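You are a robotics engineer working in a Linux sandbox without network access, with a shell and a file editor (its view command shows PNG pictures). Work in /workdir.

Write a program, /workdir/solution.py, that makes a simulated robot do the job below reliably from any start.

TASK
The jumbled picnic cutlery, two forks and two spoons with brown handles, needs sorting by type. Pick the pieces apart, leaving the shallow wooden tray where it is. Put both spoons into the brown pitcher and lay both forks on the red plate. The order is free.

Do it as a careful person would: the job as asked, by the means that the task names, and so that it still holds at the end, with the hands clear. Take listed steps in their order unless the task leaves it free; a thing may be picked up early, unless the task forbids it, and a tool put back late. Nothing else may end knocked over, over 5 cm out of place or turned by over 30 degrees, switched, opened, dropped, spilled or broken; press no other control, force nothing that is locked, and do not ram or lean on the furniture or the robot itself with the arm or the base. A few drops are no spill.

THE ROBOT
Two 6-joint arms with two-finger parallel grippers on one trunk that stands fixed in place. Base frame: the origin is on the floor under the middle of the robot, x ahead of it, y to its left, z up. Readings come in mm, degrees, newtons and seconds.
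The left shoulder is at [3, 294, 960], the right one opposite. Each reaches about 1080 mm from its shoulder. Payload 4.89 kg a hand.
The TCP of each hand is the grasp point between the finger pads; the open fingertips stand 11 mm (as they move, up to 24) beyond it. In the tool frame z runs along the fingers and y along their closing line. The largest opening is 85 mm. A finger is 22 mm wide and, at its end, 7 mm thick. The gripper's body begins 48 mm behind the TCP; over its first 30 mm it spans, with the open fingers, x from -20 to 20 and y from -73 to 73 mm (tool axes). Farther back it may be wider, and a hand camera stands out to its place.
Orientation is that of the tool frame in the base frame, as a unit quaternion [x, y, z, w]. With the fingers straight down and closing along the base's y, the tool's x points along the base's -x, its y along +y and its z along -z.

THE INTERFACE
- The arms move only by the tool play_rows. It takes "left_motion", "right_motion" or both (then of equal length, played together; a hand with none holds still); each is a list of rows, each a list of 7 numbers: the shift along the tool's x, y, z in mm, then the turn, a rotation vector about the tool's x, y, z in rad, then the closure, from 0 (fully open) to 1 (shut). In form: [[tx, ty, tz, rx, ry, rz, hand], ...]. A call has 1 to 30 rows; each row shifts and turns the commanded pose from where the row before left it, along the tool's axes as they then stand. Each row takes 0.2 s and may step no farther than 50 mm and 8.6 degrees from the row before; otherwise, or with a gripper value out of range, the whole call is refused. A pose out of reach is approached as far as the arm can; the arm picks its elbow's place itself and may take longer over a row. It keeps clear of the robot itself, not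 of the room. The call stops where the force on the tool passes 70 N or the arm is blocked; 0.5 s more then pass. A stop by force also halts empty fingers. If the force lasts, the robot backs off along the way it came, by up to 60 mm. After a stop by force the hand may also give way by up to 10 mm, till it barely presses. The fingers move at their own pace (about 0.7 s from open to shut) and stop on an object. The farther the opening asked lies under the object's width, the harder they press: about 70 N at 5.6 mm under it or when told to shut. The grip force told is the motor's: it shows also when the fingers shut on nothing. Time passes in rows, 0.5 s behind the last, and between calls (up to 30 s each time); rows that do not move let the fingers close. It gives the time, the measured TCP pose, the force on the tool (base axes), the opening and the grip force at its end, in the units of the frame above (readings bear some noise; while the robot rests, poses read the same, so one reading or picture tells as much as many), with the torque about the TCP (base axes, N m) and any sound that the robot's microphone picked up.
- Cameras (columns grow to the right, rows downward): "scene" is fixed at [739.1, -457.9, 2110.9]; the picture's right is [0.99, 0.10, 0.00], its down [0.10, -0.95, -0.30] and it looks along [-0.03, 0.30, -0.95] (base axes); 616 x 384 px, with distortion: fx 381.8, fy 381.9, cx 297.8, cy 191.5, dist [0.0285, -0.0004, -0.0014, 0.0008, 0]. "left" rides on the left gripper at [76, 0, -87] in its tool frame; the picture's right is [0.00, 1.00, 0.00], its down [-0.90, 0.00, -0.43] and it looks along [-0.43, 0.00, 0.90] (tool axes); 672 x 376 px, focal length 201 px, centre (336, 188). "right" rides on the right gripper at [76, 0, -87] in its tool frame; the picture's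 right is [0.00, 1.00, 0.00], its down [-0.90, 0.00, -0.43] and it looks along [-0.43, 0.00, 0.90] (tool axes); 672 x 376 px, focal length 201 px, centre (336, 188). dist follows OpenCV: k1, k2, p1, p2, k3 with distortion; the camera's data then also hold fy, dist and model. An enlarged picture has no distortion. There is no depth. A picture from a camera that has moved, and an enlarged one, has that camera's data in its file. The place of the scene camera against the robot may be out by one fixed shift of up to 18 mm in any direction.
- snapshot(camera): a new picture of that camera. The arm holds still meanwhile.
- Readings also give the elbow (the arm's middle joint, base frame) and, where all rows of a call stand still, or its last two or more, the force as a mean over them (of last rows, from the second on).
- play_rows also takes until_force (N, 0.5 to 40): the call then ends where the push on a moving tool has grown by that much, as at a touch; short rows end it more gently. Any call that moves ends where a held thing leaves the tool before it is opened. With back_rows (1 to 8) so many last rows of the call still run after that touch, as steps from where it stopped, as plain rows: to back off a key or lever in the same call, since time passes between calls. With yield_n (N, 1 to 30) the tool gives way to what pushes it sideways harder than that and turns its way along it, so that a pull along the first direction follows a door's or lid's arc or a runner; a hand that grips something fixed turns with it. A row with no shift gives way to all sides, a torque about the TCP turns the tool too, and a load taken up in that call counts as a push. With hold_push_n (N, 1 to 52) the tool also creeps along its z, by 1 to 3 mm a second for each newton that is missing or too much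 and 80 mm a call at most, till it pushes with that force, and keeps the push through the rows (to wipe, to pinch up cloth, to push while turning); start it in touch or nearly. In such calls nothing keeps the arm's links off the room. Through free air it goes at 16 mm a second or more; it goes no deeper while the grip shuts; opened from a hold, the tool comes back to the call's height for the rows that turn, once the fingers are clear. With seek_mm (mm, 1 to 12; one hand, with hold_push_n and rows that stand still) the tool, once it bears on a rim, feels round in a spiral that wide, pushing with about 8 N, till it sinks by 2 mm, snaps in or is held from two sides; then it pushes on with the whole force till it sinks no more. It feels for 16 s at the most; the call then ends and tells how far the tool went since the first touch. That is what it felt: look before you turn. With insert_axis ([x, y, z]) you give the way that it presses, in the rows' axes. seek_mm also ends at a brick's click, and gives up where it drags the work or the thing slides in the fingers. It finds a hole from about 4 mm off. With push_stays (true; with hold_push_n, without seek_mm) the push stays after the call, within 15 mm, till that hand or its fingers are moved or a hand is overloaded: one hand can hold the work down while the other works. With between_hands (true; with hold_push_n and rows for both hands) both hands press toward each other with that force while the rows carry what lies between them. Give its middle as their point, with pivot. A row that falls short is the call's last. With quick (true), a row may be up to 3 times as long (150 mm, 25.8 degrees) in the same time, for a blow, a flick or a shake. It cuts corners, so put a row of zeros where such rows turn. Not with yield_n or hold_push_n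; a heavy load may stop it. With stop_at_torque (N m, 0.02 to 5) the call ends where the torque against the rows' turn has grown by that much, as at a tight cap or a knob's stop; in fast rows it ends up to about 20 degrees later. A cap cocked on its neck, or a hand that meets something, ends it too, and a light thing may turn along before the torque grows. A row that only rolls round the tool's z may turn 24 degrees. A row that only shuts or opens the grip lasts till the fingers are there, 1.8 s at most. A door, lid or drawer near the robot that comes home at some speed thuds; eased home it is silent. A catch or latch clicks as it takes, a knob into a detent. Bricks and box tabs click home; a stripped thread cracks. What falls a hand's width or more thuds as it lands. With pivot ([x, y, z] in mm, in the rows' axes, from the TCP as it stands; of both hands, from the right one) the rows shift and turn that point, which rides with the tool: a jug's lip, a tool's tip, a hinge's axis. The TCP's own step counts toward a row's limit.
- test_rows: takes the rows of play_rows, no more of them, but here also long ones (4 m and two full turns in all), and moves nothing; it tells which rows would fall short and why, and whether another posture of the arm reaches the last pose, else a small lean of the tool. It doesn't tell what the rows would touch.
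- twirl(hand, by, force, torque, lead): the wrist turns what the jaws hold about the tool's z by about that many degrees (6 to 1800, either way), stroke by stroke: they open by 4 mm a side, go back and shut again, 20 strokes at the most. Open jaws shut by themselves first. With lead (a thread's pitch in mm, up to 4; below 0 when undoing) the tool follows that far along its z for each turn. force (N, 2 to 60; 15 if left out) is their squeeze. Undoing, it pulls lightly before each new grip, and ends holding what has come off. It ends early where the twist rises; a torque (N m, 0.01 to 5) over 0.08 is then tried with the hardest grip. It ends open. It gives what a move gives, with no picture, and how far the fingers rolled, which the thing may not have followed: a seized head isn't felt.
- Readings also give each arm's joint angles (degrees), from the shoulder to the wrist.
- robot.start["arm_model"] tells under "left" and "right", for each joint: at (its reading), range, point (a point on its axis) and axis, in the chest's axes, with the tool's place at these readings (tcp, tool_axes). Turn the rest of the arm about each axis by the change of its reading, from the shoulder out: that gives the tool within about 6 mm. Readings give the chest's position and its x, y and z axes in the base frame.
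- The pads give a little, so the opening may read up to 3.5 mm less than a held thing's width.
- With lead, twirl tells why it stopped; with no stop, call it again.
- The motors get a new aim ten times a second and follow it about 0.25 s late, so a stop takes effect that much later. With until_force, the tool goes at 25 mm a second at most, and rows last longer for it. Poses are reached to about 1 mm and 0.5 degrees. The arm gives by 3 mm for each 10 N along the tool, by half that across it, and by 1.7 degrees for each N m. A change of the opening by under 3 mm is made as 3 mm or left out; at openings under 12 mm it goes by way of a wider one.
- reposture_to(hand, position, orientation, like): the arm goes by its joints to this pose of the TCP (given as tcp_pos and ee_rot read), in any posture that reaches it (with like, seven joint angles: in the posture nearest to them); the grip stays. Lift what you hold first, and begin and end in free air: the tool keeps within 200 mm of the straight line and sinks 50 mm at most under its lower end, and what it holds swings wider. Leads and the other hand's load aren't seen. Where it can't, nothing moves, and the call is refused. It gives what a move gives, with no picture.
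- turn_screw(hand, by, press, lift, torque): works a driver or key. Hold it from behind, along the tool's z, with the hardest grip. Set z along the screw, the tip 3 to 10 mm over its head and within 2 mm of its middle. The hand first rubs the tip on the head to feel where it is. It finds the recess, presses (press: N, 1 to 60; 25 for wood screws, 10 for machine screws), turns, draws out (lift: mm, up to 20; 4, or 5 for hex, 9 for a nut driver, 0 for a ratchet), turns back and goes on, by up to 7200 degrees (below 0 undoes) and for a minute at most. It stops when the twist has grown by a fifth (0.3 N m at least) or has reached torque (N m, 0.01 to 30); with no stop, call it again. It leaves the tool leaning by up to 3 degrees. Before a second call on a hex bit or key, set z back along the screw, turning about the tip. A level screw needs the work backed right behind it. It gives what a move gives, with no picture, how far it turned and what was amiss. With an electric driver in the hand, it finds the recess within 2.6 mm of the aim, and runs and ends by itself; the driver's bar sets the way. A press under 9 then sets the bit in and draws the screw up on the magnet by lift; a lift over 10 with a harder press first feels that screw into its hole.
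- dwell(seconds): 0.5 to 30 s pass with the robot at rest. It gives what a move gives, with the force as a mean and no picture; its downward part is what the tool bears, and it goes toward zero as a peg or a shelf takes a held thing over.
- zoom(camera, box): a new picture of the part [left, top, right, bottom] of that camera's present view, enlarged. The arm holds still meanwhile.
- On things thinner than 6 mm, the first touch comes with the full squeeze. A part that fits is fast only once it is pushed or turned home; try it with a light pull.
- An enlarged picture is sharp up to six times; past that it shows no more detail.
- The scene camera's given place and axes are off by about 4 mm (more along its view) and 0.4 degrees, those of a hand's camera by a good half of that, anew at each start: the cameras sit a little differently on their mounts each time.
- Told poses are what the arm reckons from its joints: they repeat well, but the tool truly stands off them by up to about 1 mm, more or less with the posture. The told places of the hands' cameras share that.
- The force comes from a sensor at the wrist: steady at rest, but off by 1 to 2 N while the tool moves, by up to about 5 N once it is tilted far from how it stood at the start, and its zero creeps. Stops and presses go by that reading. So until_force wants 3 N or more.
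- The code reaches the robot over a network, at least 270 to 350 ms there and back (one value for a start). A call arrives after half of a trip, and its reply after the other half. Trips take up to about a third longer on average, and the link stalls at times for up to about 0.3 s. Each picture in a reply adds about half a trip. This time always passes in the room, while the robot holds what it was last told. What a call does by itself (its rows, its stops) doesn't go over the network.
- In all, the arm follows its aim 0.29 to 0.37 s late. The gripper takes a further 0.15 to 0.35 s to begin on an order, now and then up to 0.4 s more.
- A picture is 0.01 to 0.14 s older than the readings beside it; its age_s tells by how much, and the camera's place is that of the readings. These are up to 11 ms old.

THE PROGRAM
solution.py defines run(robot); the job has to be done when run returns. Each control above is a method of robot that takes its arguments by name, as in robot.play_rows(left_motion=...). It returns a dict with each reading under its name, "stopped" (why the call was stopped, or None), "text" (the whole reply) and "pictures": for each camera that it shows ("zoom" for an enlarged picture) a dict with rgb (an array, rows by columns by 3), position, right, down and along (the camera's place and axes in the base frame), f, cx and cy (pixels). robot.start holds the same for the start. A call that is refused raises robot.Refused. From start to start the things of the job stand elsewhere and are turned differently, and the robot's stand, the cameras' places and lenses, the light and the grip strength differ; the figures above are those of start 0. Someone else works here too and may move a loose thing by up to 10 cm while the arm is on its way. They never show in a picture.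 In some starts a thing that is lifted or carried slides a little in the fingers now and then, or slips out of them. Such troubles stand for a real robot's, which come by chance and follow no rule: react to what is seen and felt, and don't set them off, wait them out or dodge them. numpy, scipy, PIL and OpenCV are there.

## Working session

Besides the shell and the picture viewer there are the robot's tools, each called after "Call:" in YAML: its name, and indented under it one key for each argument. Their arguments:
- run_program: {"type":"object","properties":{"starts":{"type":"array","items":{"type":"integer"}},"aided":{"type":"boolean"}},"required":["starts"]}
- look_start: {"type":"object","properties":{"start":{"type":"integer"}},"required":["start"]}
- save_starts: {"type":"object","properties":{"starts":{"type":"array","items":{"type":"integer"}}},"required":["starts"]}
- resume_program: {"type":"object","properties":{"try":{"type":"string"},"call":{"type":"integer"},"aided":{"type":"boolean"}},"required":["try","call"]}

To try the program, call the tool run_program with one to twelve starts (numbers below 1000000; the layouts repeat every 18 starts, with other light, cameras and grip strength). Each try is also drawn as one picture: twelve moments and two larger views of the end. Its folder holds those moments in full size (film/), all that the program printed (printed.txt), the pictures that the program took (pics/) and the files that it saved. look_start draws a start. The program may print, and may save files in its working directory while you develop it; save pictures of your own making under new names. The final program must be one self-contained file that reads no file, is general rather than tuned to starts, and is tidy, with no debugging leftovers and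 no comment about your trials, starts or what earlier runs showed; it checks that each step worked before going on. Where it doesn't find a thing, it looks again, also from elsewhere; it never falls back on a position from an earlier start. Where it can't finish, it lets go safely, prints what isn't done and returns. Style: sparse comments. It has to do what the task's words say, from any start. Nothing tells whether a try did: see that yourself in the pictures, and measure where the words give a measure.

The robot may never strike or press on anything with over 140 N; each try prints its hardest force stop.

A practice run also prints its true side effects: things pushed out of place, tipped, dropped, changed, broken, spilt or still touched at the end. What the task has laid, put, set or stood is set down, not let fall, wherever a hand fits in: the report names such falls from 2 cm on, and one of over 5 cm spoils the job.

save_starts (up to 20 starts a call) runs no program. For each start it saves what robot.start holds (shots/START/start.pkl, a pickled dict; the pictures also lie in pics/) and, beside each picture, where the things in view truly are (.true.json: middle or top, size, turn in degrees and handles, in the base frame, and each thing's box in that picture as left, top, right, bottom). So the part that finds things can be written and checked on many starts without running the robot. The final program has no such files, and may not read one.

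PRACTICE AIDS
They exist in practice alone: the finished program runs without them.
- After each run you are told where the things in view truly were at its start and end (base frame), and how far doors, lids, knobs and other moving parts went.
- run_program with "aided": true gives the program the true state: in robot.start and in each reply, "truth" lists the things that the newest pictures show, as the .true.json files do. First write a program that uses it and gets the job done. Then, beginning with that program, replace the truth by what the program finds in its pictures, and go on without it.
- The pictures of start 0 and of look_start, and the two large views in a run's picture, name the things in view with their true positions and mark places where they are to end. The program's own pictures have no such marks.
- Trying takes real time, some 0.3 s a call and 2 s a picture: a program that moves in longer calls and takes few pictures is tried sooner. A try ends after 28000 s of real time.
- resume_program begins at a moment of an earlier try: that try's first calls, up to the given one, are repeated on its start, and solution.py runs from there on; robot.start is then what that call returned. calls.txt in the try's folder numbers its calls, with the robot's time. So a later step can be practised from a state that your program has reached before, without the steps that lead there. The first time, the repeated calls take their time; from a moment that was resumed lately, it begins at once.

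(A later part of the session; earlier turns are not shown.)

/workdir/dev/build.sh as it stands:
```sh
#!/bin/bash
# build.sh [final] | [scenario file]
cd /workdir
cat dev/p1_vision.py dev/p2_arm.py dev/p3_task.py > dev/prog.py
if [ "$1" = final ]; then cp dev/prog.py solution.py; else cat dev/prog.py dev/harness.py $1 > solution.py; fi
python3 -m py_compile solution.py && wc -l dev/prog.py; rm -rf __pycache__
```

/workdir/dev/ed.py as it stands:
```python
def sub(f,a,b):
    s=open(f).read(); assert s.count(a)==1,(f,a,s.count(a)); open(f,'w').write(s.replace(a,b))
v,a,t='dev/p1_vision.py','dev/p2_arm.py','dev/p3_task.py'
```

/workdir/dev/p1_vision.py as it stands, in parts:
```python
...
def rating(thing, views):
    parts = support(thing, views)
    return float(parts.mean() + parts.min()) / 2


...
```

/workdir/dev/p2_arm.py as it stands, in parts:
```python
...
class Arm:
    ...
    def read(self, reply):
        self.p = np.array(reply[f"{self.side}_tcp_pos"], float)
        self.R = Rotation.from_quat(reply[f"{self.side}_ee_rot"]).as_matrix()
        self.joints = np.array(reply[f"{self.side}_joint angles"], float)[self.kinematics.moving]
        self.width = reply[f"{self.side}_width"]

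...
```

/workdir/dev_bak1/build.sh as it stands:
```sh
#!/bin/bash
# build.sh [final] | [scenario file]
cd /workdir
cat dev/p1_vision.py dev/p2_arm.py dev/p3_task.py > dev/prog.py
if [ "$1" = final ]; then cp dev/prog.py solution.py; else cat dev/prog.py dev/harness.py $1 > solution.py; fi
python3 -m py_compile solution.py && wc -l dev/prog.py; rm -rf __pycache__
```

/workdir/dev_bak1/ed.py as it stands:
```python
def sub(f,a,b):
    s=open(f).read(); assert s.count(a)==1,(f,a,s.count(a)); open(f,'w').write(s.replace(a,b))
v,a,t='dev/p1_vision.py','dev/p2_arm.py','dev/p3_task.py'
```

```bash
cd /workdir && cat dev/p3_task.py
```

```text
# ---------------------------------------------------------------- what is known of the counter


class Scene:
    tray = property(lambda self: self.vessels["tray"])
    plate = property(lambda self: self.vessels["plate"])
    pitcher = property(lambda self: self.vessels["pitcher"])

    def __init__(self):
        self.counter = 0.0
        self.vessels = {}
        self.pieces = []
        self.leaning = []

    def note_pieces(self, found, middle, half):
        """The pieces found in a region replace those known there."""
        elsewhere = [piece for piece in self.pieces if np.any(np.abs(piece.p - middle)[:2] > half)
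                     and not any(same_place(new, piece) for new in found)]
        self.pieces = [self.grounded(piece) for piece in found] + elsewhere

    def others(self, piece):
        return [other for other in self.pieces if other is not piece]

    def outside_tray(self, points):
        return beyond(*(np.abs(self.tray.local(points)[:, :2]) - TRAY_HALF).T)

    def gap_below(self, points):
        """How far the points can sink until one meets the counter, the tray's floor or the plate."""
        ground = np.zeros(len(points))
        if self.vessels:
            ground = np.interp(plan_distance(points, self.plate.p), *PLATE_PROFILE)
            ground[self.outside_tray(points) < 0] = TRAY_FLOOR
        return float((points[:, 2] - self.counter - ground).min())

    def grounded(self, piece):
        """The piece, raised if its shadow made it look sunk into what it lies on."""
        sunk = HANDLE_HALF_HEIGHT - self.gap_below(piece.along(np.array([-50])))
        return replace(piece, p=piece.p + max(sunk, 0) * UP)

    def clearance(self, points, pieces):
        """How far the points keep from the tray's walls, the pitcher and these pieces, or from under them."""
        distances = [np.full(len(points), np.inf)]
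        if self.vessels:
            tray, pitcher = self.tray, self.pitcher
            off_wall = np.abs(self.outside_tray(points) + TRAY_WALL / 2) - TRAY_WALL / 2
            distances.append(beyond(off_wall, points[:, 2] - tray.p[2] - 2))
            distances.append(beyond(plan_distance(points, pitcher.p) - PITCHER_BELLY - 12, points[:, 2] - pitcher.p[2]))
        for piece in pieces:
            ahead, aside, _ = ((points - piece.p) @ turn(UP, piece.heading)).T
            over_axis = points[:, 2] - piece.along(ahead)[:, 2]
            for start, end, wide, high in sections(piece.kind):
                off_side = beyond(np.abs(ahead - (start + end) / 2) - (end - start) / 2, np.abs(aside) - wide)
                distances.append(beyond(off_side, over_axis - high))
        return float(np.min(distances))

    def pitcher_gap(self, points):
        """How far the points keep from the pitcher's wall, inside it or out."""
        pitcher = self.pitcher
        radii = plan_distance(points, pitcher.p)
        return float(beyond(np.maximum(PITCHER_NECK - radii, radii - PITCHER_BELLY), points[:, 2] - pitcher.p[2]).min())

    def leaning_gap(self, points):
        """How far the points keep from the spoons in the pitcher, or from under them."""
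        points, gaps = self.pitcher.local(points)[:, None], [np.inf]
        for spoon, (start, end, wide, _) in product(self.leaning, sections("spoon")):
            axis = spoon.along(np.linspace(start, end, 12))
            gaps.append(beyond(plan_distance(points, axis), (points - axis)[..., 2]).min() - wide)
        return float(min(gaps))

    def room(self, points):
        return min(self.gap_below(points), self.clearance(points, self.pieces))

    def is_covered(self, piece):
        """Whether another piece lies across this one."""
        reach = np.linspace(-HALF_LENGTH, HALF_LENGTH, 40)
        for other in self.others(piece):
            mine, theirs = piece.along(reach)[:, None], other.along(reach)[None]
            close = plan_distance(mine, theirs) < 8
            if close.any() and (theirs - mine)[..., 2][close].mean() > 4:
                return True
        return False

    def lies_on_plate(self, piece):
        ends = piece.along(np.array([-HALF_LENGTH, HALF_LENGTH]))
        within = plan_distance(ends, self.plate.p).max() < PLATE_RADIUS - 6
        return within and piece.p[2] < self.counter + 30

    def laid_forks(self):
        return [piece for piece in self.pieces
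                if piece.kind == "fork" and piece.score > CLEARLY_SEEN and self.lies_on_plate(piece)]


# ---------------------------------------------------------------- the job

# Lean and the camera's side (0 toward the head) make a style; along lists the places on the handle to try.
Style = namedtuple("Style", "lean side along")
Grasp = namedtuple("Grasp", "arm style p R opening room cost")

GOALS = {"spoon": "pitcher", "fork": "plate"}
END_STYLES = [Style(lean, 0, (-68, -76, -60)) for lean in (45, 39)]
MIDDLE_STYLES = [Style(lean, side, (-28, -18, -40, -54, -68, -80))
                 for lean, side in ((25, 0), (38, 0), (12, 0), (-12, 180), (-24, 180), (0, 0), (-12, 0), (-24, 0),
                                    (12, 180), (25, 180))]
LOOKOUT_SHIFTS = ((0, 0, 0), (60, 110, 0), (-40, -110, 30))
HOVER = 25.0
PITCHER_STAGES = (PITCHER_DEPTH + HOVER, 115, 70, 30, 0)
NARROW_OPENING = 29.0
MOST_STEPS, MOST_SEARCHES, MOST_DRAGS = 45, 4, 8


class Job:
    def __init__(self, robot):
        self.robot = robot
        self.arms = [Arm(robot, "left"), Arm(robot, "right")]
        self.busy = list(self.arms)
        self.scene = Scene()
        self.surveys = self.searches = self.drags = self.setbacks = 0
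        self.needs_survey, self.pitcher_known = True, True
        self.spoons_inside = 0
        self.tried, self.places_on_plate = [], []
        self.last_seen = None
        self.chance = np.random.default_rng(0)

    # ------------------------------------------------------------ moving

    def travel(self, arm, p, R):
        """Goes up as far as needed, over, and down; slowly and feeling its way where there is little room."""
        turning = arm.turning(p, R)
        for level in min(arm.p[2], p[2]) + np.arange(0, 450, 20):
            start, end = (np.r_[point[:2], max(point[2], level)] for point in (arm.p, p))
            course = list(zip(np.linspace(start, end, len(turning)), turning))
            *rooms, last = (self.scene.room(arm.body(*pose)) for pose in (*course, (p, R)))
            if min(rooms) > np.clip(min(rooms[0], rooms[-1]) - 2, 0, HOVER):
                caution = {"until_force": 8} if min(*rooms, last) < HOVER else {}
                if arm.follow([*course, (p, R)], **caution):
                    raise Trouble(f"the {arm.side} hand met something on its way")
                return
        raise Trouble("there is no free way")

    def park(self, arm):
        self.travel(arm, np.array([450.0, 480 * arm.outward, 1300]), tool(180, -20))
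        self.busy.remove(arm)

    def work_with(self, arm, opening=FULL_OPENING):
        for other in [other for other in self.busy if other is not arm]:
            self.park(other)
        self.busy = [arm]
        if not arm.load:
            arm.opening = opening

    def nearest_arms(self, point):
        return sorted(self.arms, key=lambda arm: plan_distance(arm.shoulder, point) - 250 * (self.busy == [arm]))

    def arms_for(self, kind):
        goal = self.scene.vessels[GOALS[kind]]
        return sorted(self.arms, key=lambda arm: plan_distance(arm.shoulder, goal.p))

    def back_off(self):
        for arm in self.busy:
            arm.load, load = None, arm.load
            arm.play(np.zeros((3, 6)))
            if load and arm.width > HELD_WIDTHS[0]:
                arm.load = load
            elif load:
                self.last_seen = load.carried(arm.p, arm.R).p
            rise = min(50 - self.scene.room(arm.body(arm.p, arm.R)), 70)
            if rise > 0:
                arm.shift(rise * UP, stride=15)

    # ------------------------------------------------------------ looking

    def survey(self):
        """Finds the tray, the plate and the pitcher from high up, each time from another place."""
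        shift = LOOKOUT_SHIFTS[self.surveys % len(LOOKOUT_SHIFTS)]
        self.surveys += 1
        order = self.busy + [arm for arm in self.arms if arm not in self.busy]
        self.busy = list(order)
        for arm in order:
            arm.opening = 0 if arm.load else FULL_OPENING
            self.travel(arm, np.add([650.0, 200 * arm.outward, 1330], shift), tool(180 - 10 * arm.outward, -28))
        views = [arm.look_around() for arm in self.arms]
        middle, half = np.array([870.0, 0, 900]), (350, 550)
        middle[2] = busiest_level(views, middle, half)
        found = {kind: find_vessel(kind, views, middle, half, np.arange(-35, 10, 7)) for kind in GOALS.values()}
        if not all(found.values()):
            raise Trouble("the pitcher or the plate is not to be seen")
        middle[2] = np.mean([vessel.p[2] - RIM_HEIGHT[kind] for kind, vessel in found.items()])
        found["tray"] = find_vessel("tray", views, middle, half)
        if not found["tray"]:
            raise Trouble("the tray is not to be seen")
        self.scene.counter, self.scene.vessels = middle[2], found
        self.needs_survey = False

    def refind(self, kind, views):
        """Finds a vessel again, and returns how far it is from where it was."""
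        old = self.scene.vessels[kind]
        new = find_vessel(kind, views, np.r_[old.p[:2], self.scene.counter], (125, 125))
        if new is None:
            self.needs_survey = True
            raise Trouble(f"the {kind} is not where it was")
        self.scene.vessels[kind] = new
        return plan_distance(new.p, old.p)

    def viewpoints(self, point, distances, slants, aim, bank, spread):
        """An arm and its poses for seeing the point from above, with the fingers aimed and banked off it."""
        for slant, distance, arm, swing in product(slants, distances, self.nearest_arms(point), (28, -28, 60)):
            sight = tool(arm.bearing(point) + swing * arm.outward, slant)
            R = sight @ turn([1, 0, 0], -bank * arm.outward) @ turn([0, 1, 0], aim)
            p = point - distance * sight[:, 2] - R @ arm.camera_place()
            places = [p + aside * R[:, 1] for aside in spread]
            if self.scene.pitcher_gap(np.linspace(point, point - distance * sight[:, 2], 20)) > 0 and all(
                    arm.reaches(p, R) and self.scene.room(arm.body(p, R, FULL_OPENING)) > HOVER for p in places):
                return arm, places, R
        raise Trouble("there is no place to look from")

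    def inspect(self, place):
        """Looks at a place from two sides, and notes the tray or plate there and the pieces round it."""
        middle, half = np.r_[place[:2], self.scene.counter + 20], (150, 150)
        arm, places, R = self.viewpoints(middle, (330, 400), (20, 30, 5, 40), 12, 0, (-50, 50))
        self.work_with(arm)
        views = []
        for p in places:
            self.travel(arm, p, R)
            views.append(arm.look_at(rings(middle, 185)))
        for vessel in (self.scene.tray, self.scene.plate):
            if plan_distance(vessel.p, middle) < 30 and self.refind(vessel.kind, views) > 40:
                raise Trouble(f"the {vessel.kind} has been moved")
        self.scene.note_pieces(find_pieces(views, middle, half, self.scene.vessels), middle, half)

    def look_into_pitcher(self):
        mouth = self.scene.pitcher.p
        arm, (p,), R = self.viewpoints(mouth, (230,), (5, 10, 15, 20), 26, 32, (0,))
        self.work_with(arm, NARROW_OPENING)
        self.travel(arm, p, R)
        view = arm.look_at(rings(mouth, 110))
        if self.refind("pitcher", [view]) > 25:
            raise Trouble("the pitcher has been moved")
        pitcher = self.scene.pitcher
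        self.scene.leaning = [spoon.seen_from(pitcher.p, pitcher.R) for spoon in find_leaning(view, pitcher)]
        # One handle may hide the other.
        self.spoons_inside = max(self.spoons_inside, len(self.scene.leaning)) if self.scene.leaning else 0
        self.pitcher_known = True

    def search(self):
        """Looks over the counter round the vessels, then more closely wherever a piece seems to lie."""
        self.searches, self.tried = self.searches + 1, []
        self.survey()
        places = np.array([vessel.p for vessel in self.scene.vessels.values()])
        low, high = places.min(0) - 80, places.max(0) + 80
        xs, ys = (np.linspace(a, b, int((b - a) / 260) + 2) for a, b in zip(low[:2], high[:2]))
        guesses, inspected = [], [self.scene.plate.p]
        for middle in lattice(xs, ys, [self.scene.counter + 12]):
            views = [arm.look_at(rings(middle, 230)) for arm in self.arms]
            guesses += find_pieces(views, middle, (135, 135), self.scene.vessels)
        for guess in best_first(guesses):
            if plan_distance(guess.p, np.array(inspected)).min() > 70:
                inspected.append(guess.p)
                self.attempt(self.inspect, guess.p)
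                if any(piece.score > CLEARLY_SEEN for piece in self.loose_pieces()):
                    return

    # ------------------------------------------------------------ planning

    @staticmethod
    def first_of(poses):
        for found in poses:
            return found
        raise Trouble("no pose of the arm suits the next move")

    def tries(self, piece):
        return sum(same_place(piece, place) for place in self.tried)

    def grasp_in_style(self, arm, piece, style):
        """The grip on the handle that leaves the fingers the most room, with a liking for deep, wide grips."""
        R = tool(piece.heading + style.side, style.lean)
        corner = R @ [-11 * np.sign(style.lean), 0, finger_reach(25)]
        others, options = self.scene.others(piece), []
        for opening, aside in ((30, 0), (26, 0), (26, 2), (26, -2), (23, 0), (23, 1.5), (23, -1.5)):
            hand = hand_points(opening) @ R.T
            for (rank, along), depth in product(enumerate(style.along), (9, 6.5, 4.5, 3)):
                p = piece.along(along) - depth * UP + aside * R[:, 1] - corner
                if depth > 4.5 and self.scene.gap_below(p + hand) < 1:
                    continue
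                room = self.scene.clearance(p + hand, others)
                cost = 0.25 * rank + 0.08 * (30 - opening) + 0.2 * abs(aside) + 0.25 * max(7 - depth, 0) - 0.02 * depth
                cost += (depth < 4) - min(room, 3.5) + self.chance.uniform(0, 0.3 * self.setbacks)
                options.append(Grasp(arm, style, p, R, opening, room, cost))
        return min(options, key=lambda grasp: grasp.cost)

    def choose_grasp(self, piece):
        """A grasp from which the piece can go to its place, else one from which it can be laid better."""
        tries = self.tries(piece)
        if tries >= 3:
            return None
        direct = END_STYLES if piece.kind == "spoon" else MIDDLE_STYLES
        for styles, to_goal in ((direct, True), (MIDDLE_STYLES, False)):
< truncated lines 299-344 >
...ot reach otherwise.
        """
        pitcher, tip = self.scene.pitcher, load.along(HALF_LENGTH)
        droop = np.degrees(np.arctan2(load.R[0, 0], load.R[2, 0]))

        def pose(spot, slant, swing, rise=0.0, extra=0.0):
            heading = arm.bearing(pitcher.p) + swing * arm.outward
            R = tool(heading + 180, -droop - slant - extra * max(rise - 30, 0) / (PITCHER_DEPTH - 30))
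            offset = [spot[0] + 1.2 * slant, spot[1], rise - PITCHER_DEPTH]
            return pitcher.p + turn(UP, heading) @ offset - R @ tip, R

        swung = [PAD_CORNER + (piece_points(load) - PAD_CORNER) @ turn([0, 1, 0], doubt) for doubt in (-4, 0, 4)]
        options, body = [], np.vstack([hand_points(NARROW_OPENING), *swung])
        for ahead, aside, slant, swing in product(range(-6, 31, 12), range(-36, 37, 12), range(-15, 22, 6), (7, 25)):
            p, R = pose((ahead, aside), slant, swing)
            off_wall, off_spoons = self.scene.pitcher_gap(p + body @ R.T), self.scene.leaning_gap(p + body @ R.T)
            if off_wall > 4:
                cost = 0.2 * abs(slant) + 0.02 * swing + 0.12 * np.hypot(ahead - 12, abs(aside) - 33)
                cost += self.chance.uniform(0, 2 * self.setbacks) - min(off_wall, 8) - 0.8 * min(off_spoons, 14)
                options.append((cost, (ahead, aside), slant, swing))
        options.sort()
        for (_, *choice), extra in product(options[:10] + options[10::4], (0, 8, 16, 24)):
            course = [pose(*choice, rise, extra) for rise in PITCHER_STAGES]
            if all(arm.reaches(p, R) for p, R in course):
                yield course

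    def resting_poses(self, arm, load, places, pieces):
        """Tool poses at which the held piece lies free at these places (middle, heading)."""
        points = np.vstack([hand_points(30), piece_points(load)])
        for middle, heading in places:
            R = turn(UP, heading) @ load.R.T
            p = middle - R @ load.p
            p = p - self.scene.gap_below(p + points @ R.T) * UP
            if self.scene.clearance(p + points @ R.T, pieces) > 5 and arm.reaches(p, R, rises=(0, 70)):
                yield p, R

    def plate_poses(self, arm, load):
        plate = self.scene.plate
        headings = [fork.heading for fork in self.scene.laid_forks()]
        headings += [arm.bearing(plate.p) + swing * arm.outward for swing in (25, 45, -25, 0, 205, 180, 155)]
        places = ((plate.p + aside * arm.outward * toward(heading + 90), heading)
                  for heading, aside in product(headings, (22, -22, 34, -34, 0, 46, -46)))
        return self.resting_poses(arm, load, places, self.scene.pieces)

    def tray_poses(self, arm, load, piece=None):
        """Places in the tray, those first from which the arm nearest to its goal takes the piece most easily."""
        tray, taker = self.scene.tray, self.arms_for(load.kind)[0]
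        easiest = taker.bearing(tray.p) + 30 * taker.outward
        headings = sorted(tray.heading + np.arange(0, 360, 10), key=lambda heading: abs(wrapped(heading - easiest)))
        places = ((tray.p + tray.R @ [ahead, aside, 0], heading)
                  for heading, aside, ahead in product(headings, (0, 25, -25, 50, -50), (0, 25, -25)))
        return self.resting_poses(arm, load, places, self.scene.others(piece))

    # ------------------------------------------------------------ handling

    def measure(self, piece, views):
        """The piece as close views show it, with its neighbours and the tray brought up to date."""
        give = [8, 8, 8, 10, 6, 6]
        seen = best_first(fit(replace(piece, kind=kind), views, give) for kind in HEAD_HALF_WIDTH)[0]
        self.scene.pieces.remove(piece)
        if seen.kind != piece.kind or min(seen.score, rating(seen, views[-1:])) < 0.55:
            raise Trouble(f"the {piece.kind} is not where it was")
        others = [fit(other, views, [2, 2, 2, 2, 1, 1], (2, 1.5, 1)) for other in self.scene.pieces]
        if self.scene.outside_tray(seen.p[None])[0] < 0:
            tray = fit(self.scene.tray, views, [3, 3, 1, 0, 0, 0.5], (2.5, 1.5, 1, 0.7))
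            self.scene.vessels["tray"], self.scene.counter = tray, tray.p[2] - RIM_HEIGHT["tray"]
        self.scene.pieces = [self.scene.grounded(each) for each in (seen, *others)]
        return self.scene.pieces[0]

    def approach(self, piece, arm, p, R, opening):
        """Brings the hand to just over this pose, and returns the piece as it was seen on the way."""
        self.last_seen = piece.p
        self.work_with(arm)
        sides = (p + 100 * UP + aside * R[:, 1] for aside in (50, -50, 0))
        sides = sorted(sides, key=lambda side: -min(self.scene.room(arm.body(side, R, FULL_OPENING)), 40))
        self.travel(arm, next((side for side in sides if arm.reaches(side, R)), sides[-1]), R)
        surroundings = np.vstack(piece_solids(piece, margin=25))
        views = [arm.look_at(surroundings)]
        if fit(piece, views, [5, 5, 2, 10, 3, 4]).score < 0.5:
            self.scene.pieces.remove(piece)
            raise Trouble(f"the {piece.kind} is not where it was")
        arm.open_to(opening)
        self.travel(arm, p + (HOVER + 5) * UP, R)
        return self.measure(piece, [*views, arm.look_at(surroundings)])

    def has_left(self, piece):
        self.scene.pieces.remove(piece)
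        self.tried = [place for place in self.tried if not same_place(piece, place)]
        self.setbacks = 0

    def pick(self, piece, grasp):
        self.tried.append(piece)
        arm = grasp.arm
        piece = self.approach(piece, arm, grasp.p, grasp.R, grasp.opening)
        _, _, p, R, opening, room, _ = self.grasp_in_style(arm, piece, grasp.style)
        if room < -0.5:
            raise Trouble(f"there is no room for the fingers beside the {piece.kind}")
        arm.opening = opening
        arm.follow([(p + (HOVER - 5) * UP, R)] * 3)
        # Close to the ground, touching it gives the depth better than the pictures do.
        ground = p - self.scene.gap_below(arm.body(p, R, opening)) * UP
        if arm.follow([(ground - 4 * UP if p[2] < ground[2] + 5 else p, R)], stride=3, until_force=4):
            if arm.p[2] > max(p[2] + 3, ground[2] + 5):
                raise Trouble(f"the fingers met something beside the {piece.kind}")
            arm.shift(UP)
        arm.open_to(0)
        if not HELD_WIDTHS[0] < arm.width < HELD_WIDTHS[1]:
            arm.open_to(max(opening, arm.width + 8), pause=3)
            raise Trouble(f"the fingers did not close on the {piece.kind}'s handle")
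        self.has_left(piece)
        arm.take(piece)
        arm.shift(70 * UP, stride=15)

    def drag(self, piece):
        """Slides a piece that is hemmed in toward more room, with the shut fingertips on its handle."""
        self.tried.append(piece)
        arm, p, R = self.choose_press(piece)
        seen = self.approach(piece, arm, p, R, NARROW_OPENING)
        p = p + seen.along(-40) - piece.along(-40)
        arm.open_to(0)
        arm.follow([(p + (HOVER - 5) * UP, R)] * 3)
        if not arm.follow([(p - 7 * UP, R)], stride=3, until_force=3) or arm.p[2] > p[2] + 6:
            raise Trouble(f"the fingers did not come down on the {piece.kind}")
        self.drags += 1
        arm.shift(self.way_out(seen, arm), stride=3, hold_push_n=4)
        self.has_left(seen)
        arm.shift(60 * UP, stride=15)

    def let_go(self, arm):
        arm.load = None
        arm.open_to(NARROW_OPENING, pause=3)

    def lower_into_pitcher(self, arm, course):
        """Whether the spoon came to stand on the floor. The pitcher slides easily, so it is watched on the way."""
        entry, *stages, (p, R) = course
        foot = self.scene.pitcher.p - RIM_HEIGHT["pitcher"] * UP
        arm.follow([entry])
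        for pose in stages:
            if arm.follow([pose], stride=8, until_force=3):
                return False
            pitcher = find_vessel("pitcher", [arm.look_around()], foot, (125, 125))
            if plan_distance(pitcher.p, foot) > 12 if pitcher else pose is stages[0]:
                return False
        return arm.follow([(p - 15 * UP, R)], stride=2.5, until_force=3) and arm.p[2] < p[2] + 18

    def put_in_pitcher(self, arm):
        (p, R), *_ = self.first_of(self.pitcher_poses(arm, arm.load))
        standby = p - 130 * toward(heading_of(R[:, 2])), R
        self.travel(arm, *standby)
        arm.check_load()
        self.pitcher_known = False
        if self.refind("pitcher", [arm.look_around()]) > 25:
            raise Trouble("the pitcher has been moved")
        course = self.first_of(self.pitcher_poses(arm, arm.load))
        if self.lower_into_pitcher(arm, course):
            self.let_go(arm)
            self.spoons_inside += 1
        arm.follow([pose for pose in course[::-1] if pose[0][2] > arm.p[2] + 5], stride=12)
        arm.follow([standby])
        if arm.load:
            raise Trouble("the spoon did not reach the pitcher's floor")

    def set_down(self, arm, p, R):
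        """Lowers the held piece until it touches, which has to be about where it is meant to."""
        arm.follow([(p + HOVER * UP, R)], stride=8, until_force=3)
        touched = arm.p[2] > p[2] + HOVER + 5 or arm.follow([(p - 15 * UP, R)], stride=2.5, until_force=3)
        if not touched or arm.p[2] > p[2] + 18:
            raise Trouble(f"the {arm.load.kind} did not come to rest")

    def lay_on_plate(self, arm):
        for _ in range(4):
            p, R = self.first_of(self.plate_poses(arm, arm.load))
            self.travel(arm, p + 70 * UP, R)
            arm.check_load()
            had_forks = self.scene.laid_forks()
            moved = self.refind("plate", [arm.look_around()])
            if moved > 12 and had_forks:
                self.inspect(self.scene.plate.p)
            p, R = self.first_of(self.plate_poses(arm, arm.load))
            if moved < 12 and plan_distance(p, arm.p) < 25 and angle_between(R, arm.R) < 15:
                arm.follow([(p + 60 * UP, R)])
                self.set_down(arm, p, R)
                if self.refind("plate", [arm.look_around()]) > 15:
                    raise Trouble("the plate has been moved")
                self.places_on_plate.append(arm.load.carried(arm.p - self.scene.plate.p, arm.R))
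                self.let_go(arm)
                arm.shift(60 * UP, stride=15)
                return
        raise Trouble("there is no place for the fork on the plate")

    def lay_in_tray(self, arm):
        p, R = self.first_of(self.tray_poses(arm, arm.load))
        self.travel(arm, p + 60 * UP, R)
        self.set_down(arm, p, R)
        self.let_go(arm)
        arm.shift(60 * UP, stride=15)

    def deliver(self, arm):
        self.work_with(arm)
        arm.check_load()
        if self.setbacks > 6 or not next(self.goal_poses(arm, arm.load), None):
            self.lay_in_tray(arm)
        elif arm.load.kind == "spoon":
            self.put_in_pitcher(arm)
        else:
            self.lay_on_plate(arm)
            self.inspect(self.scene.plate.p)
        self.setbacks = 0

    # ------------------------------------------------------------ sorting

    def lacking(self):
        return {"spoon": 2 - self.spoons_inside, "fork": 2 - len(self.scene.laid_forks())}

    def is_in_place(self, piece):
        """Whether it is a fork that was set down on the plate; one that fell there is laid anew."""
        places = (place.carried(self.scene.plate.p, np.eye(3)) for place in self.places_on_plate)
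        return piece in self.scene.laid_forks() and any(same_place(place, piece) for place in places)

    def loose_pieces(self):
        """Of the pieces that are out of place and worth another try, those that lie freest and show best."""
        lacking, ranks = self.lacking(), {}
        for piece in self.scene.pieces:
            reasons = int(piece.score > CLEARLY_SEEN) + int(lacking[piece.kind] > 0)
            if self.tries(piece) < (0, 2, 8)[reasons] and not self.is_in_place(piece):
                ranks[piece] = self.scene.is_covered(piece), piece.score < CLEARLY_SEEN
        best = [piece for piece, rank in ranks.items() if rank == min(ranks.values())]
        return sorted(best, key=lambda piece: (piece.kind == "fork", -piece.score))

    def misses_a_piece(self):
        return max(self.lacking().values()) > 0 and not self.loose_pieces()

    def look_for_work(self):
        place, self.last_seen = self.last_seen, None
        self.inspect(self.scene.tray.p)
        if place is not None and self.scene.outside_tray(place[None])[0] > 0:
            self.inspect(place)
        if self.misses_a_piece():
            self.look_into_pitcher()
            self.inspect(self.scene.plate.p)
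        while self.misses_a_piece() and self.searches < MOST_SEARCHES:
            self.search()

    def step(self):
        """Does the next thing, and returns whether there may be more to do."""
        if self.needs_survey:
            self.survey()
        if not self.pitcher_known:
            self.look_into_pitcher()
        for arm in self.arms:
            if arm.load:
                self.deliver(arm)
                return True
        self.look_for_work()
        loose = self.loose_pieces()
        for piece in loose:
            grasp = self.choose_grasp(piece)
            if grasp:
                self.pick(piece, grasp)
                return True
        if loose and self.drags < MOST_DRAGS and not self.scene.lies_on_plate(loose[0]):
            self.drag(loose[0])
        else:
            self.tried += loose
        return bool(loose)

    def put_down(self, arm):
        """Gets rid of a held piece: in the tray if it can, else on what lies below."""
        try:
            self.work_with(arm)
            self.lay_in_tray(arm)
        except (Trouble, self.robot.Refused):
            arm.shift(-(self.scene.gap_below(arm.body(arm.p, arm.R)) + 15) * UP, stride=4, until_force=3)
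            self.let_go(arm)
            arm.shift(80 * UP, stride=15)

    def attempt(self, action, *arguments):
        try:
            return action(*arguments)
        except (Trouble, self.robot.Refused) as trouble:
            print(f"Setback: {trouble}.")
            self.setbacks += 1
            if action != self.back_off:
                self.attempt(self.back_off)
            return True

    def sort(self):
        for _ in range(MOST_STEPS):
            if not self.attempt(self.step):
                break
        for arm in self.arms:
            if arm.load:
                self.attempt(self.put_down, arm)
        for arm in list(self.busy):
            self.attempt(self.park, arm)
        lacking = self.lacking()
        for kind, place in (("spoon", "in the pitcher"), ("fork", "on the plate")):
            if lacking[kind] > 0:
                print(f"Not done: {lacking[kind]} of the two {kind}s not seen {place}.")
        if max(lacking.values()) <= 0:
            print("Both spoons are in the pitcher and both forks lie on the plate.")


def run(robot):
    Job(robot).sort()
```

```bash
cd /workdir && sed -n 290,352p dev/p3_task.py; cat dev/harness.py; cat dev/s_fault.py; cat dev/summ.sh
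```

```text
        return min(options, key=lambda grasp: grasp.cost)

    def choose_grasp(self, piece):
        """A grasp from which the piece can go to its place, else one from which it can be laid better."""
        tries = self.tries(piece)
        if tries >= 3:
            return None
        direct = END_STYLES if piece.kind == "spoon" else MIDDLE_STYLES
        for styles, to_goal in ((direct, True), (MIDDLE_STYLES, False)):
            for arm, style in product(self.arms_for(piece.kind), styles):
                R = tool(piece.heading + style.side, style.lean)
                if not arm.reaches(piece.along(style.along[0]), R, rises=(0, 110)):
                    continue
                grasp = self.grasp_in_style(arm, piece, style)
                load = piece.seen_from(grasp.p, grasp.R)
                poses = self.goal_poses(arm, load) if to_goal else self.tray_poses(arm, load, piece)
                if grasp.room > (2.5 if tries else 0.5) and next(poses, None):
                    return grasp
        return None

    def choose_press(self, piece):
        """An arm, and a pose that sets its shut fingertips on the handle."""
        options, hand, others = [], hand_points(0), self.scene.others(piece)
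        for side, lean, along, aside in product((0, 45, -45, 90, -90, 135, -135, 180), (20, 35, 0, -20, -32),
                                                (-40, -20, -70), (0, 5, -5)):
            R = tool(piece.heading + side, lean)
            spot = piece.along(along) + aside * toward(piece.heading + 90) + HANDLE_HALF_HEIGHT * UP
            p = spot - R @ [-11 * np.sign(lean), 0, finger_reach(0)]
            over = p + HOVER * UP + hand_points(NARROW_OPENING) @ R.T
            options.append((self.scene.clearance(np.vstack([p + hand @ R.T, over]), others), p, R))
        options.sort(key=lambda option: -min(option[0], 3))
        return self.first_of((arm, p, R) for (room, p, R), arm in product(options, self.nearest_arms(piece.p))
                             if room > -2 and arm.reaches(p, R, rises=(0, 110)))

    def way_out(self, piece, arm):
        """The shift of a pressed piece that leaves the most room to grip it, without taking it into something."""
        others, moving = self.scene.others(piece), np.vstack([piece_points(piece), arm.body(arm.p, arm.R)])
        grips = np.vstack([piece.along(-45) + (hand_points(NARROW_OPENING) - PAD_CORNER) @ tool(heading, 20).T
                           for heading in (piece.heading, piece.heading + 180)])

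        def merit(shift):
            way = np.vstack([moving + share * shift for share in np.linspace(0.1, 1, 10)])
            rubbing = 6 * min(self.scene.clearance(way, []), 0) + 3 * min(self.scene.clearance(way, others), 0)
            return min(self.scene.clearance(grips + shift, others), 15) + rubbing - 0.03 * np.linalg.norm(shift)

        shifts = (length * toward(piece.heading + angle) for length in (14, 28, 55, 90) for angle in range(0, 360, 30))
        return self.first_of(shift for shift in sorted(shifts, key=merit)[::-1] if arm.reaches(arm.p + shift, arm.R))

    def goal_poses(self, arm, load):
        return self.pitcher_poses(arm, load) if load.kind == "spoon" else self.plate_poses(arm, load)

    def pitcher_poses(self, arm, load):
        """Courses of tool poses from over the pitcher's mouth to where the held spoon stands on its floor.

        The spoon goes in aslant where the arm would not reach otherwise.
        """
        pitcher, tip = self.scene.pitcher, load.along(HALF_LENGTH)
        droop = np.degrees(np.arctan2(load.R[0, 0], load.R[2, 0]))

        def pose(spot, slant, swing, rise=0.0, extra=0.0):
            heading = arm.bearing(pitcher.p) + swing * arm.outward
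            R = tool(heading + 180, -droop - slant - extra * max(rise - 30, 0) / (PITCHER_DEPTH - 30))
            offset = [spot[0] + 1.2 * slant, spot[1], rise - PITCHER_DEPTH]


# ======== development harness ========
import pickle, time as _time, traceback as _tb
_OUT = open('out.txt', 'w'); _LOG = []; _STATE = dict(depth=0, truth=None, tag='', time=0)
np.set_printoptions(suppress=True, precision=1, linewidth=200)
def say(*a): print('  '*_STATE['depth'] + ' '.join(map(str, a)), file=_OUT, flush=True)
def _s(x):
    if isinstance(x, Thing):
        s = '%s%s h%.1f p%.1f r%.0f s%.2f' % (x.kind, np.round(x.p, 1), x.heading, -np.degrees(np.arcsin(np.clip(x.R[2, 0], -1, 1))), np.degrees(np.arcsin(np.clip(x.R[2, 1], -1, 1))), x.score)
        T = [t for t in _STATE['truth'] or [] if x.kind in t['name'] and x.kind in ('spoon', 'fork', 'plate') and np.linalg.norm(x.p) > 400]
        if T: s += ' err%s' % np.round(min((x.p - t['centre'] for t in T), key=np.linalg.norm))
        return s
    if isinstance(x, Arm): return x.side
    if isinstance(x, Grasp): return 'Grasp(%s lean%s side%s p%s open%s room%.1f)' % (x.arm.side, x.style.lean, x.style.side, np.round(x.p), x.opening, x.room)
    if isinstance(x, View): return 'V'
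    if isinstance(x, (list, tuple)): return '[' + '; '.join(map(_s, x)) + ']'
    if isinstance(x, np.ndarray): return str(np.round(x)) if x.ndim == 1 else 'M'
    if isinstance(x, float): return '%.1f' % x
    return str(x)
def _wrap(owner, name, post=None):
    f = owner[name] if isinstance(owner, dict) else getattr(owner, name)
    def g(*a, **k):
        shown = a if isinstance(owner, dict) else a[1:]
        if post is None: say('>', name, *map(_s, shown), 't=%.0f' % _STATE['time'])
        _STATE['depth'] += post is None; old = _STATE['tag']
        if post is None: _STATE['tag'] = name
        try: r = f(*a, **k)
        except Exception as e:
            say('!!', name, repr(e)); raise
        finally: _STATE['depth'] -= post is None; _STATE['tag'] = old
        if post: say('=', name, post(a, r))
        return r
    if isinstance(owner, dict): owner[name] = g
    else: setattr(owner, name, g)
for n in 'survey inspect look_into_pitcher lower_into_pitcher search pick drag put_in_pitcher lay_on_plate lay_in_tray put_down back_off park'.split(): _wrap(Job, n)
_wrap(Job, 'measure', lambda a, r: _s(r) + ' last %s counter %.1f' % (np.round(100*support(r, a[2][-1:])), a[0].scene.counter))
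_wrap(Job, 'choose_grasp', lambda a, r: _s(r))
_wrap(Job, 'way_out', lambda a, r: _s(r))
_wrap(Job, 'let_go', lambda a, r: '')
_wrap(Arm, 'check_load', lambda a, r: '%s %s droop %.1f s%.2f w%s' % (a[0].side, np.round(a[0].load.p, 1), np.degrees(np.arctan2(a[0].load.R[0, 0], a[0].load.R[2, 0])), a[0].load.score, a[0].width))
_wrap(globals(), 'find_vessel', lambda a, r: a[0] + ' ' + _s(r))
_wrap(globals(), 'find_pieces', lambda a, r: _s(r))
_wrap(globals(), 'find_leaning', lambda a, r: _s(r))
_follow = Arm.follow
def follow(self, poses, stride=45.0, **o):
    try: r = _follow(self, poses, stride, **o)
    except Trouble as e:
        say('!! follow', self.side, 'to', _s(poses[-1][0]), 'at', _s(self.p), 'q', _s(self.joints), e, '|', _STATE.get('stopped')); raise
    if o and (r or stride < 4): say('~ follow', o, r, 'off', np.round(self.p - poses[-1][0], 1), 'F', _STATE['rep'][self.side + '_force'])
    return r
Arm.follow = follow
_view_of = Arm.view_of
def view_of(self, picture, hide_load=True):
    v = _view_of(self, picture, hide_load)
    _LOG.append(dict(tag=_STATE['tag'], side=self.side, cam={k: picture[k] for k in ('rgb', 'position', 'right', 'down', 'along', 'f', 'cx', 'cy')}, fixed=v.position, clear=np.packbits(v.clear > .5), truth=_STATE['truth'], p=self.p, R=self.R, width=self.width, load=self.load and (self.load.kind, self.load.p, self.load.R), errors=list(self.mount_errors)))
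    say('# pic', len(_LOG) - 1, 'call', _STATE['calls'])
    return v
Arm.view_of = view_of
class _Robot:
    def __init__(s, r): s.r = r; s.start = r.start; s.Refused = r.Refused; _STATE['calls'] = 0
    def __getattr__(s, n):
        def f(**k):
            rep = getattr(s.r, n)(**k); _STATE['calls'] += 1; _STATE['rep'] = rep
            if rep.get('pictures'): _STATE['truth'] = rep.get('truth')
            _STATE['time'] = rep.get('time', _STATE['time']); _STATE['stopped'] = rep.get('stopped')
            if rep.get('stopped') and 'until_force' not in k: say('STOPPED', rep['stopped'])
            if 'sound' in str(list(rep)) : say('SOUND', {k: v for k, v in rep.items() if 'sound' in k})
            return rep
        return f
def run(robot):
    try: (scenario if 'scenario' in globals() else lambda r: Job(r).sort())(_Robot(robot))
    except Exception: say(_tb.format_exc()); raise
    finally:
        say('END t=%.0f cpu=%.0f' % (_STATE['time'], _time.process_time()))
        for e in _LOG: e['cam']['rgb'] = cv2.imencode('.png', np.asarray(e['cam']['rgb'], np.uint8))[1]
        for i in range(0, len(_LOG), 50): pickle.dump(_LOG[i:i+50], open('log%02d.pkl' % (i//50), 'wb'))
import os, re
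def scenario(robot):
    start = int(re.search(r'start(\d+)', os.getcwd()).group(1)) if 'start' in os.getcwd() else None
    if start is None:
        start = min(range(18), key=lambda i: np.abs(np.array(pickle.load(open('/workdir/shots/%d/start.pkl' % i, 'rb'))['pictures']['scene']['position']) - robot.start['pictures']['scene']['position']).sum())
    faults = list(FAULTS[start % 18]); say('FAULTS', start, faults)
    job = Job(robot); follow0 = Arm.follow; deliver0 = job.deliver; lower0 = job.lower_into_pitcher
    def drop(arm):
        say('DROP at', _s(arm.p)); Arm.follow = follow0
        load, arm.load = arm.load, None; arm.open_to(40, pause=3); arm.load = load; arm.open_to(0)
    def deliver(arm):
        f = next((f for f in faults if f[0] == arm.load.kind), None)
        if f is None: return deliver0(arm)
        faults.remove(f); say('FAULT', f); sc = job.scene
        if f[1] == 'drop':
            def follow(self, poses, stride=45.0, **o):
                follow0(self, poses[:max(1, int(len(poses) * f[2]))], stride, **o); drop(self)
            Arm.follow = follow
        if f[1] == 'entry':
            def lower(arm, course):
                job.lower_into_pitcher = lower0; arm.follow(course[:1]); drop(arm)
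            job.lower_into_pitcher = lower
        if f[1] == 'late':
            def lower(arm, course):
                job.lower_into_pitcher = lower0; d = np.array(f[2], float); sc.vessels['pitcher'].p += d
                return lower0(arm, [(p + d, R) for p, R in course])
            job.lower_into_pitcher = lower
        if f[1] == 'belief':
            for fork in sc.laid_forks() if f[0] == 'fork' else []: fork.p += f[2]
            sc.vessels[GOALS[f[0]]].p += f[2]
        if f[1] in ('lay', 'beside'):
            arm.check_load(); ref = sc.vessels['tray'] if f[1] == 'lay' else min((p for p in sc.pieces if not sc.is_covered(p)), key=lambda p: p.p[2])
            R = turn(UP, ref.heading + f[3]) @ arm.load.R.T; p = ref.p + turn(UP, ref.heading) @ [*f[2], 0] - R @ arm.load.p
            p = p - sc.gap_below(arm.body(p, R)) * UP
            job.travel(arm, p + 60 * UP, R); arm.follow([(p - 10 * UP, R)], stride=4, until_force=3)
            arm.load = None; arm.open_to(22, pause=3); arm.shift(60 * UP, stride=15)
            return
        return deliver0(arm)
    job.deliver = deliver
    job.sort()
FAULTS = {
 0: [('spoon', 'drop', .35)],
 1: [('spoon', 'drop', .7), ('fork', 'drop', 1.)],
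 2: [('spoon', 'drop', 1.)],
 3: [('spoon', 'entry'), ('fork', 'drop', .45)],
 4: [('spoon', 'belief', (-50, 70, 0)), ('spoon', 'late', (-60, -60, 0)), ('fork', 'drop', .7)],
 5: [('fork', 'lay', (0, -75), 0)],
 6: [('spoon', 'beside', (5, -25), 0)],
 7: [('fork', 'belief', (60, -70, 0)), ('fork', 'belief', (-30, -40, 0))],
}
#!/bin/bash
# compact per-start summary of touches
for f in runs/$1*/out.txt; do grep -v '# pic' $f | awk -v f=$f '/^> /{ctx=$2; k=substr($3,1,1)} /~ follow/{ sub(/.*\} /,""); split($0,a,"]"); sub(/\[/," ",a[1]); n=split(a[1],b," "); printf "%s:%s%s ", ctx=="pick"?k:substr(ctx,1,3), substr($1,1,1), b[n]} /check_load/{for(i=1;i<NF;i++) if($i=="droop") printf "d%.0f ", $(i+1)} /find_leaning/{printf "L%d ", gsub(/spoon/,"")} /^> back_off/{printf "BACK "} /^> (search|drag|lay_in_tray|put_down)/{printf "%s ", toupper($2)} END{print substr(f,6,length(f)-13)}'; done
```

```bash
cd /workdir && python3 - <<'E'
exec(open('dev/ed.py').read())
sub(t,"if seen.kind != piece.kind or min(seen.score, rating(seen, views[-1:])) < 0.55:","if seen.kind != piece.kind or seen.score < 0.5 or rating(seen, views[-1:]) < 0.45:")
E
dev/build.sh dev/s_fault.py
```

```text
1314 dev/prog.py
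```

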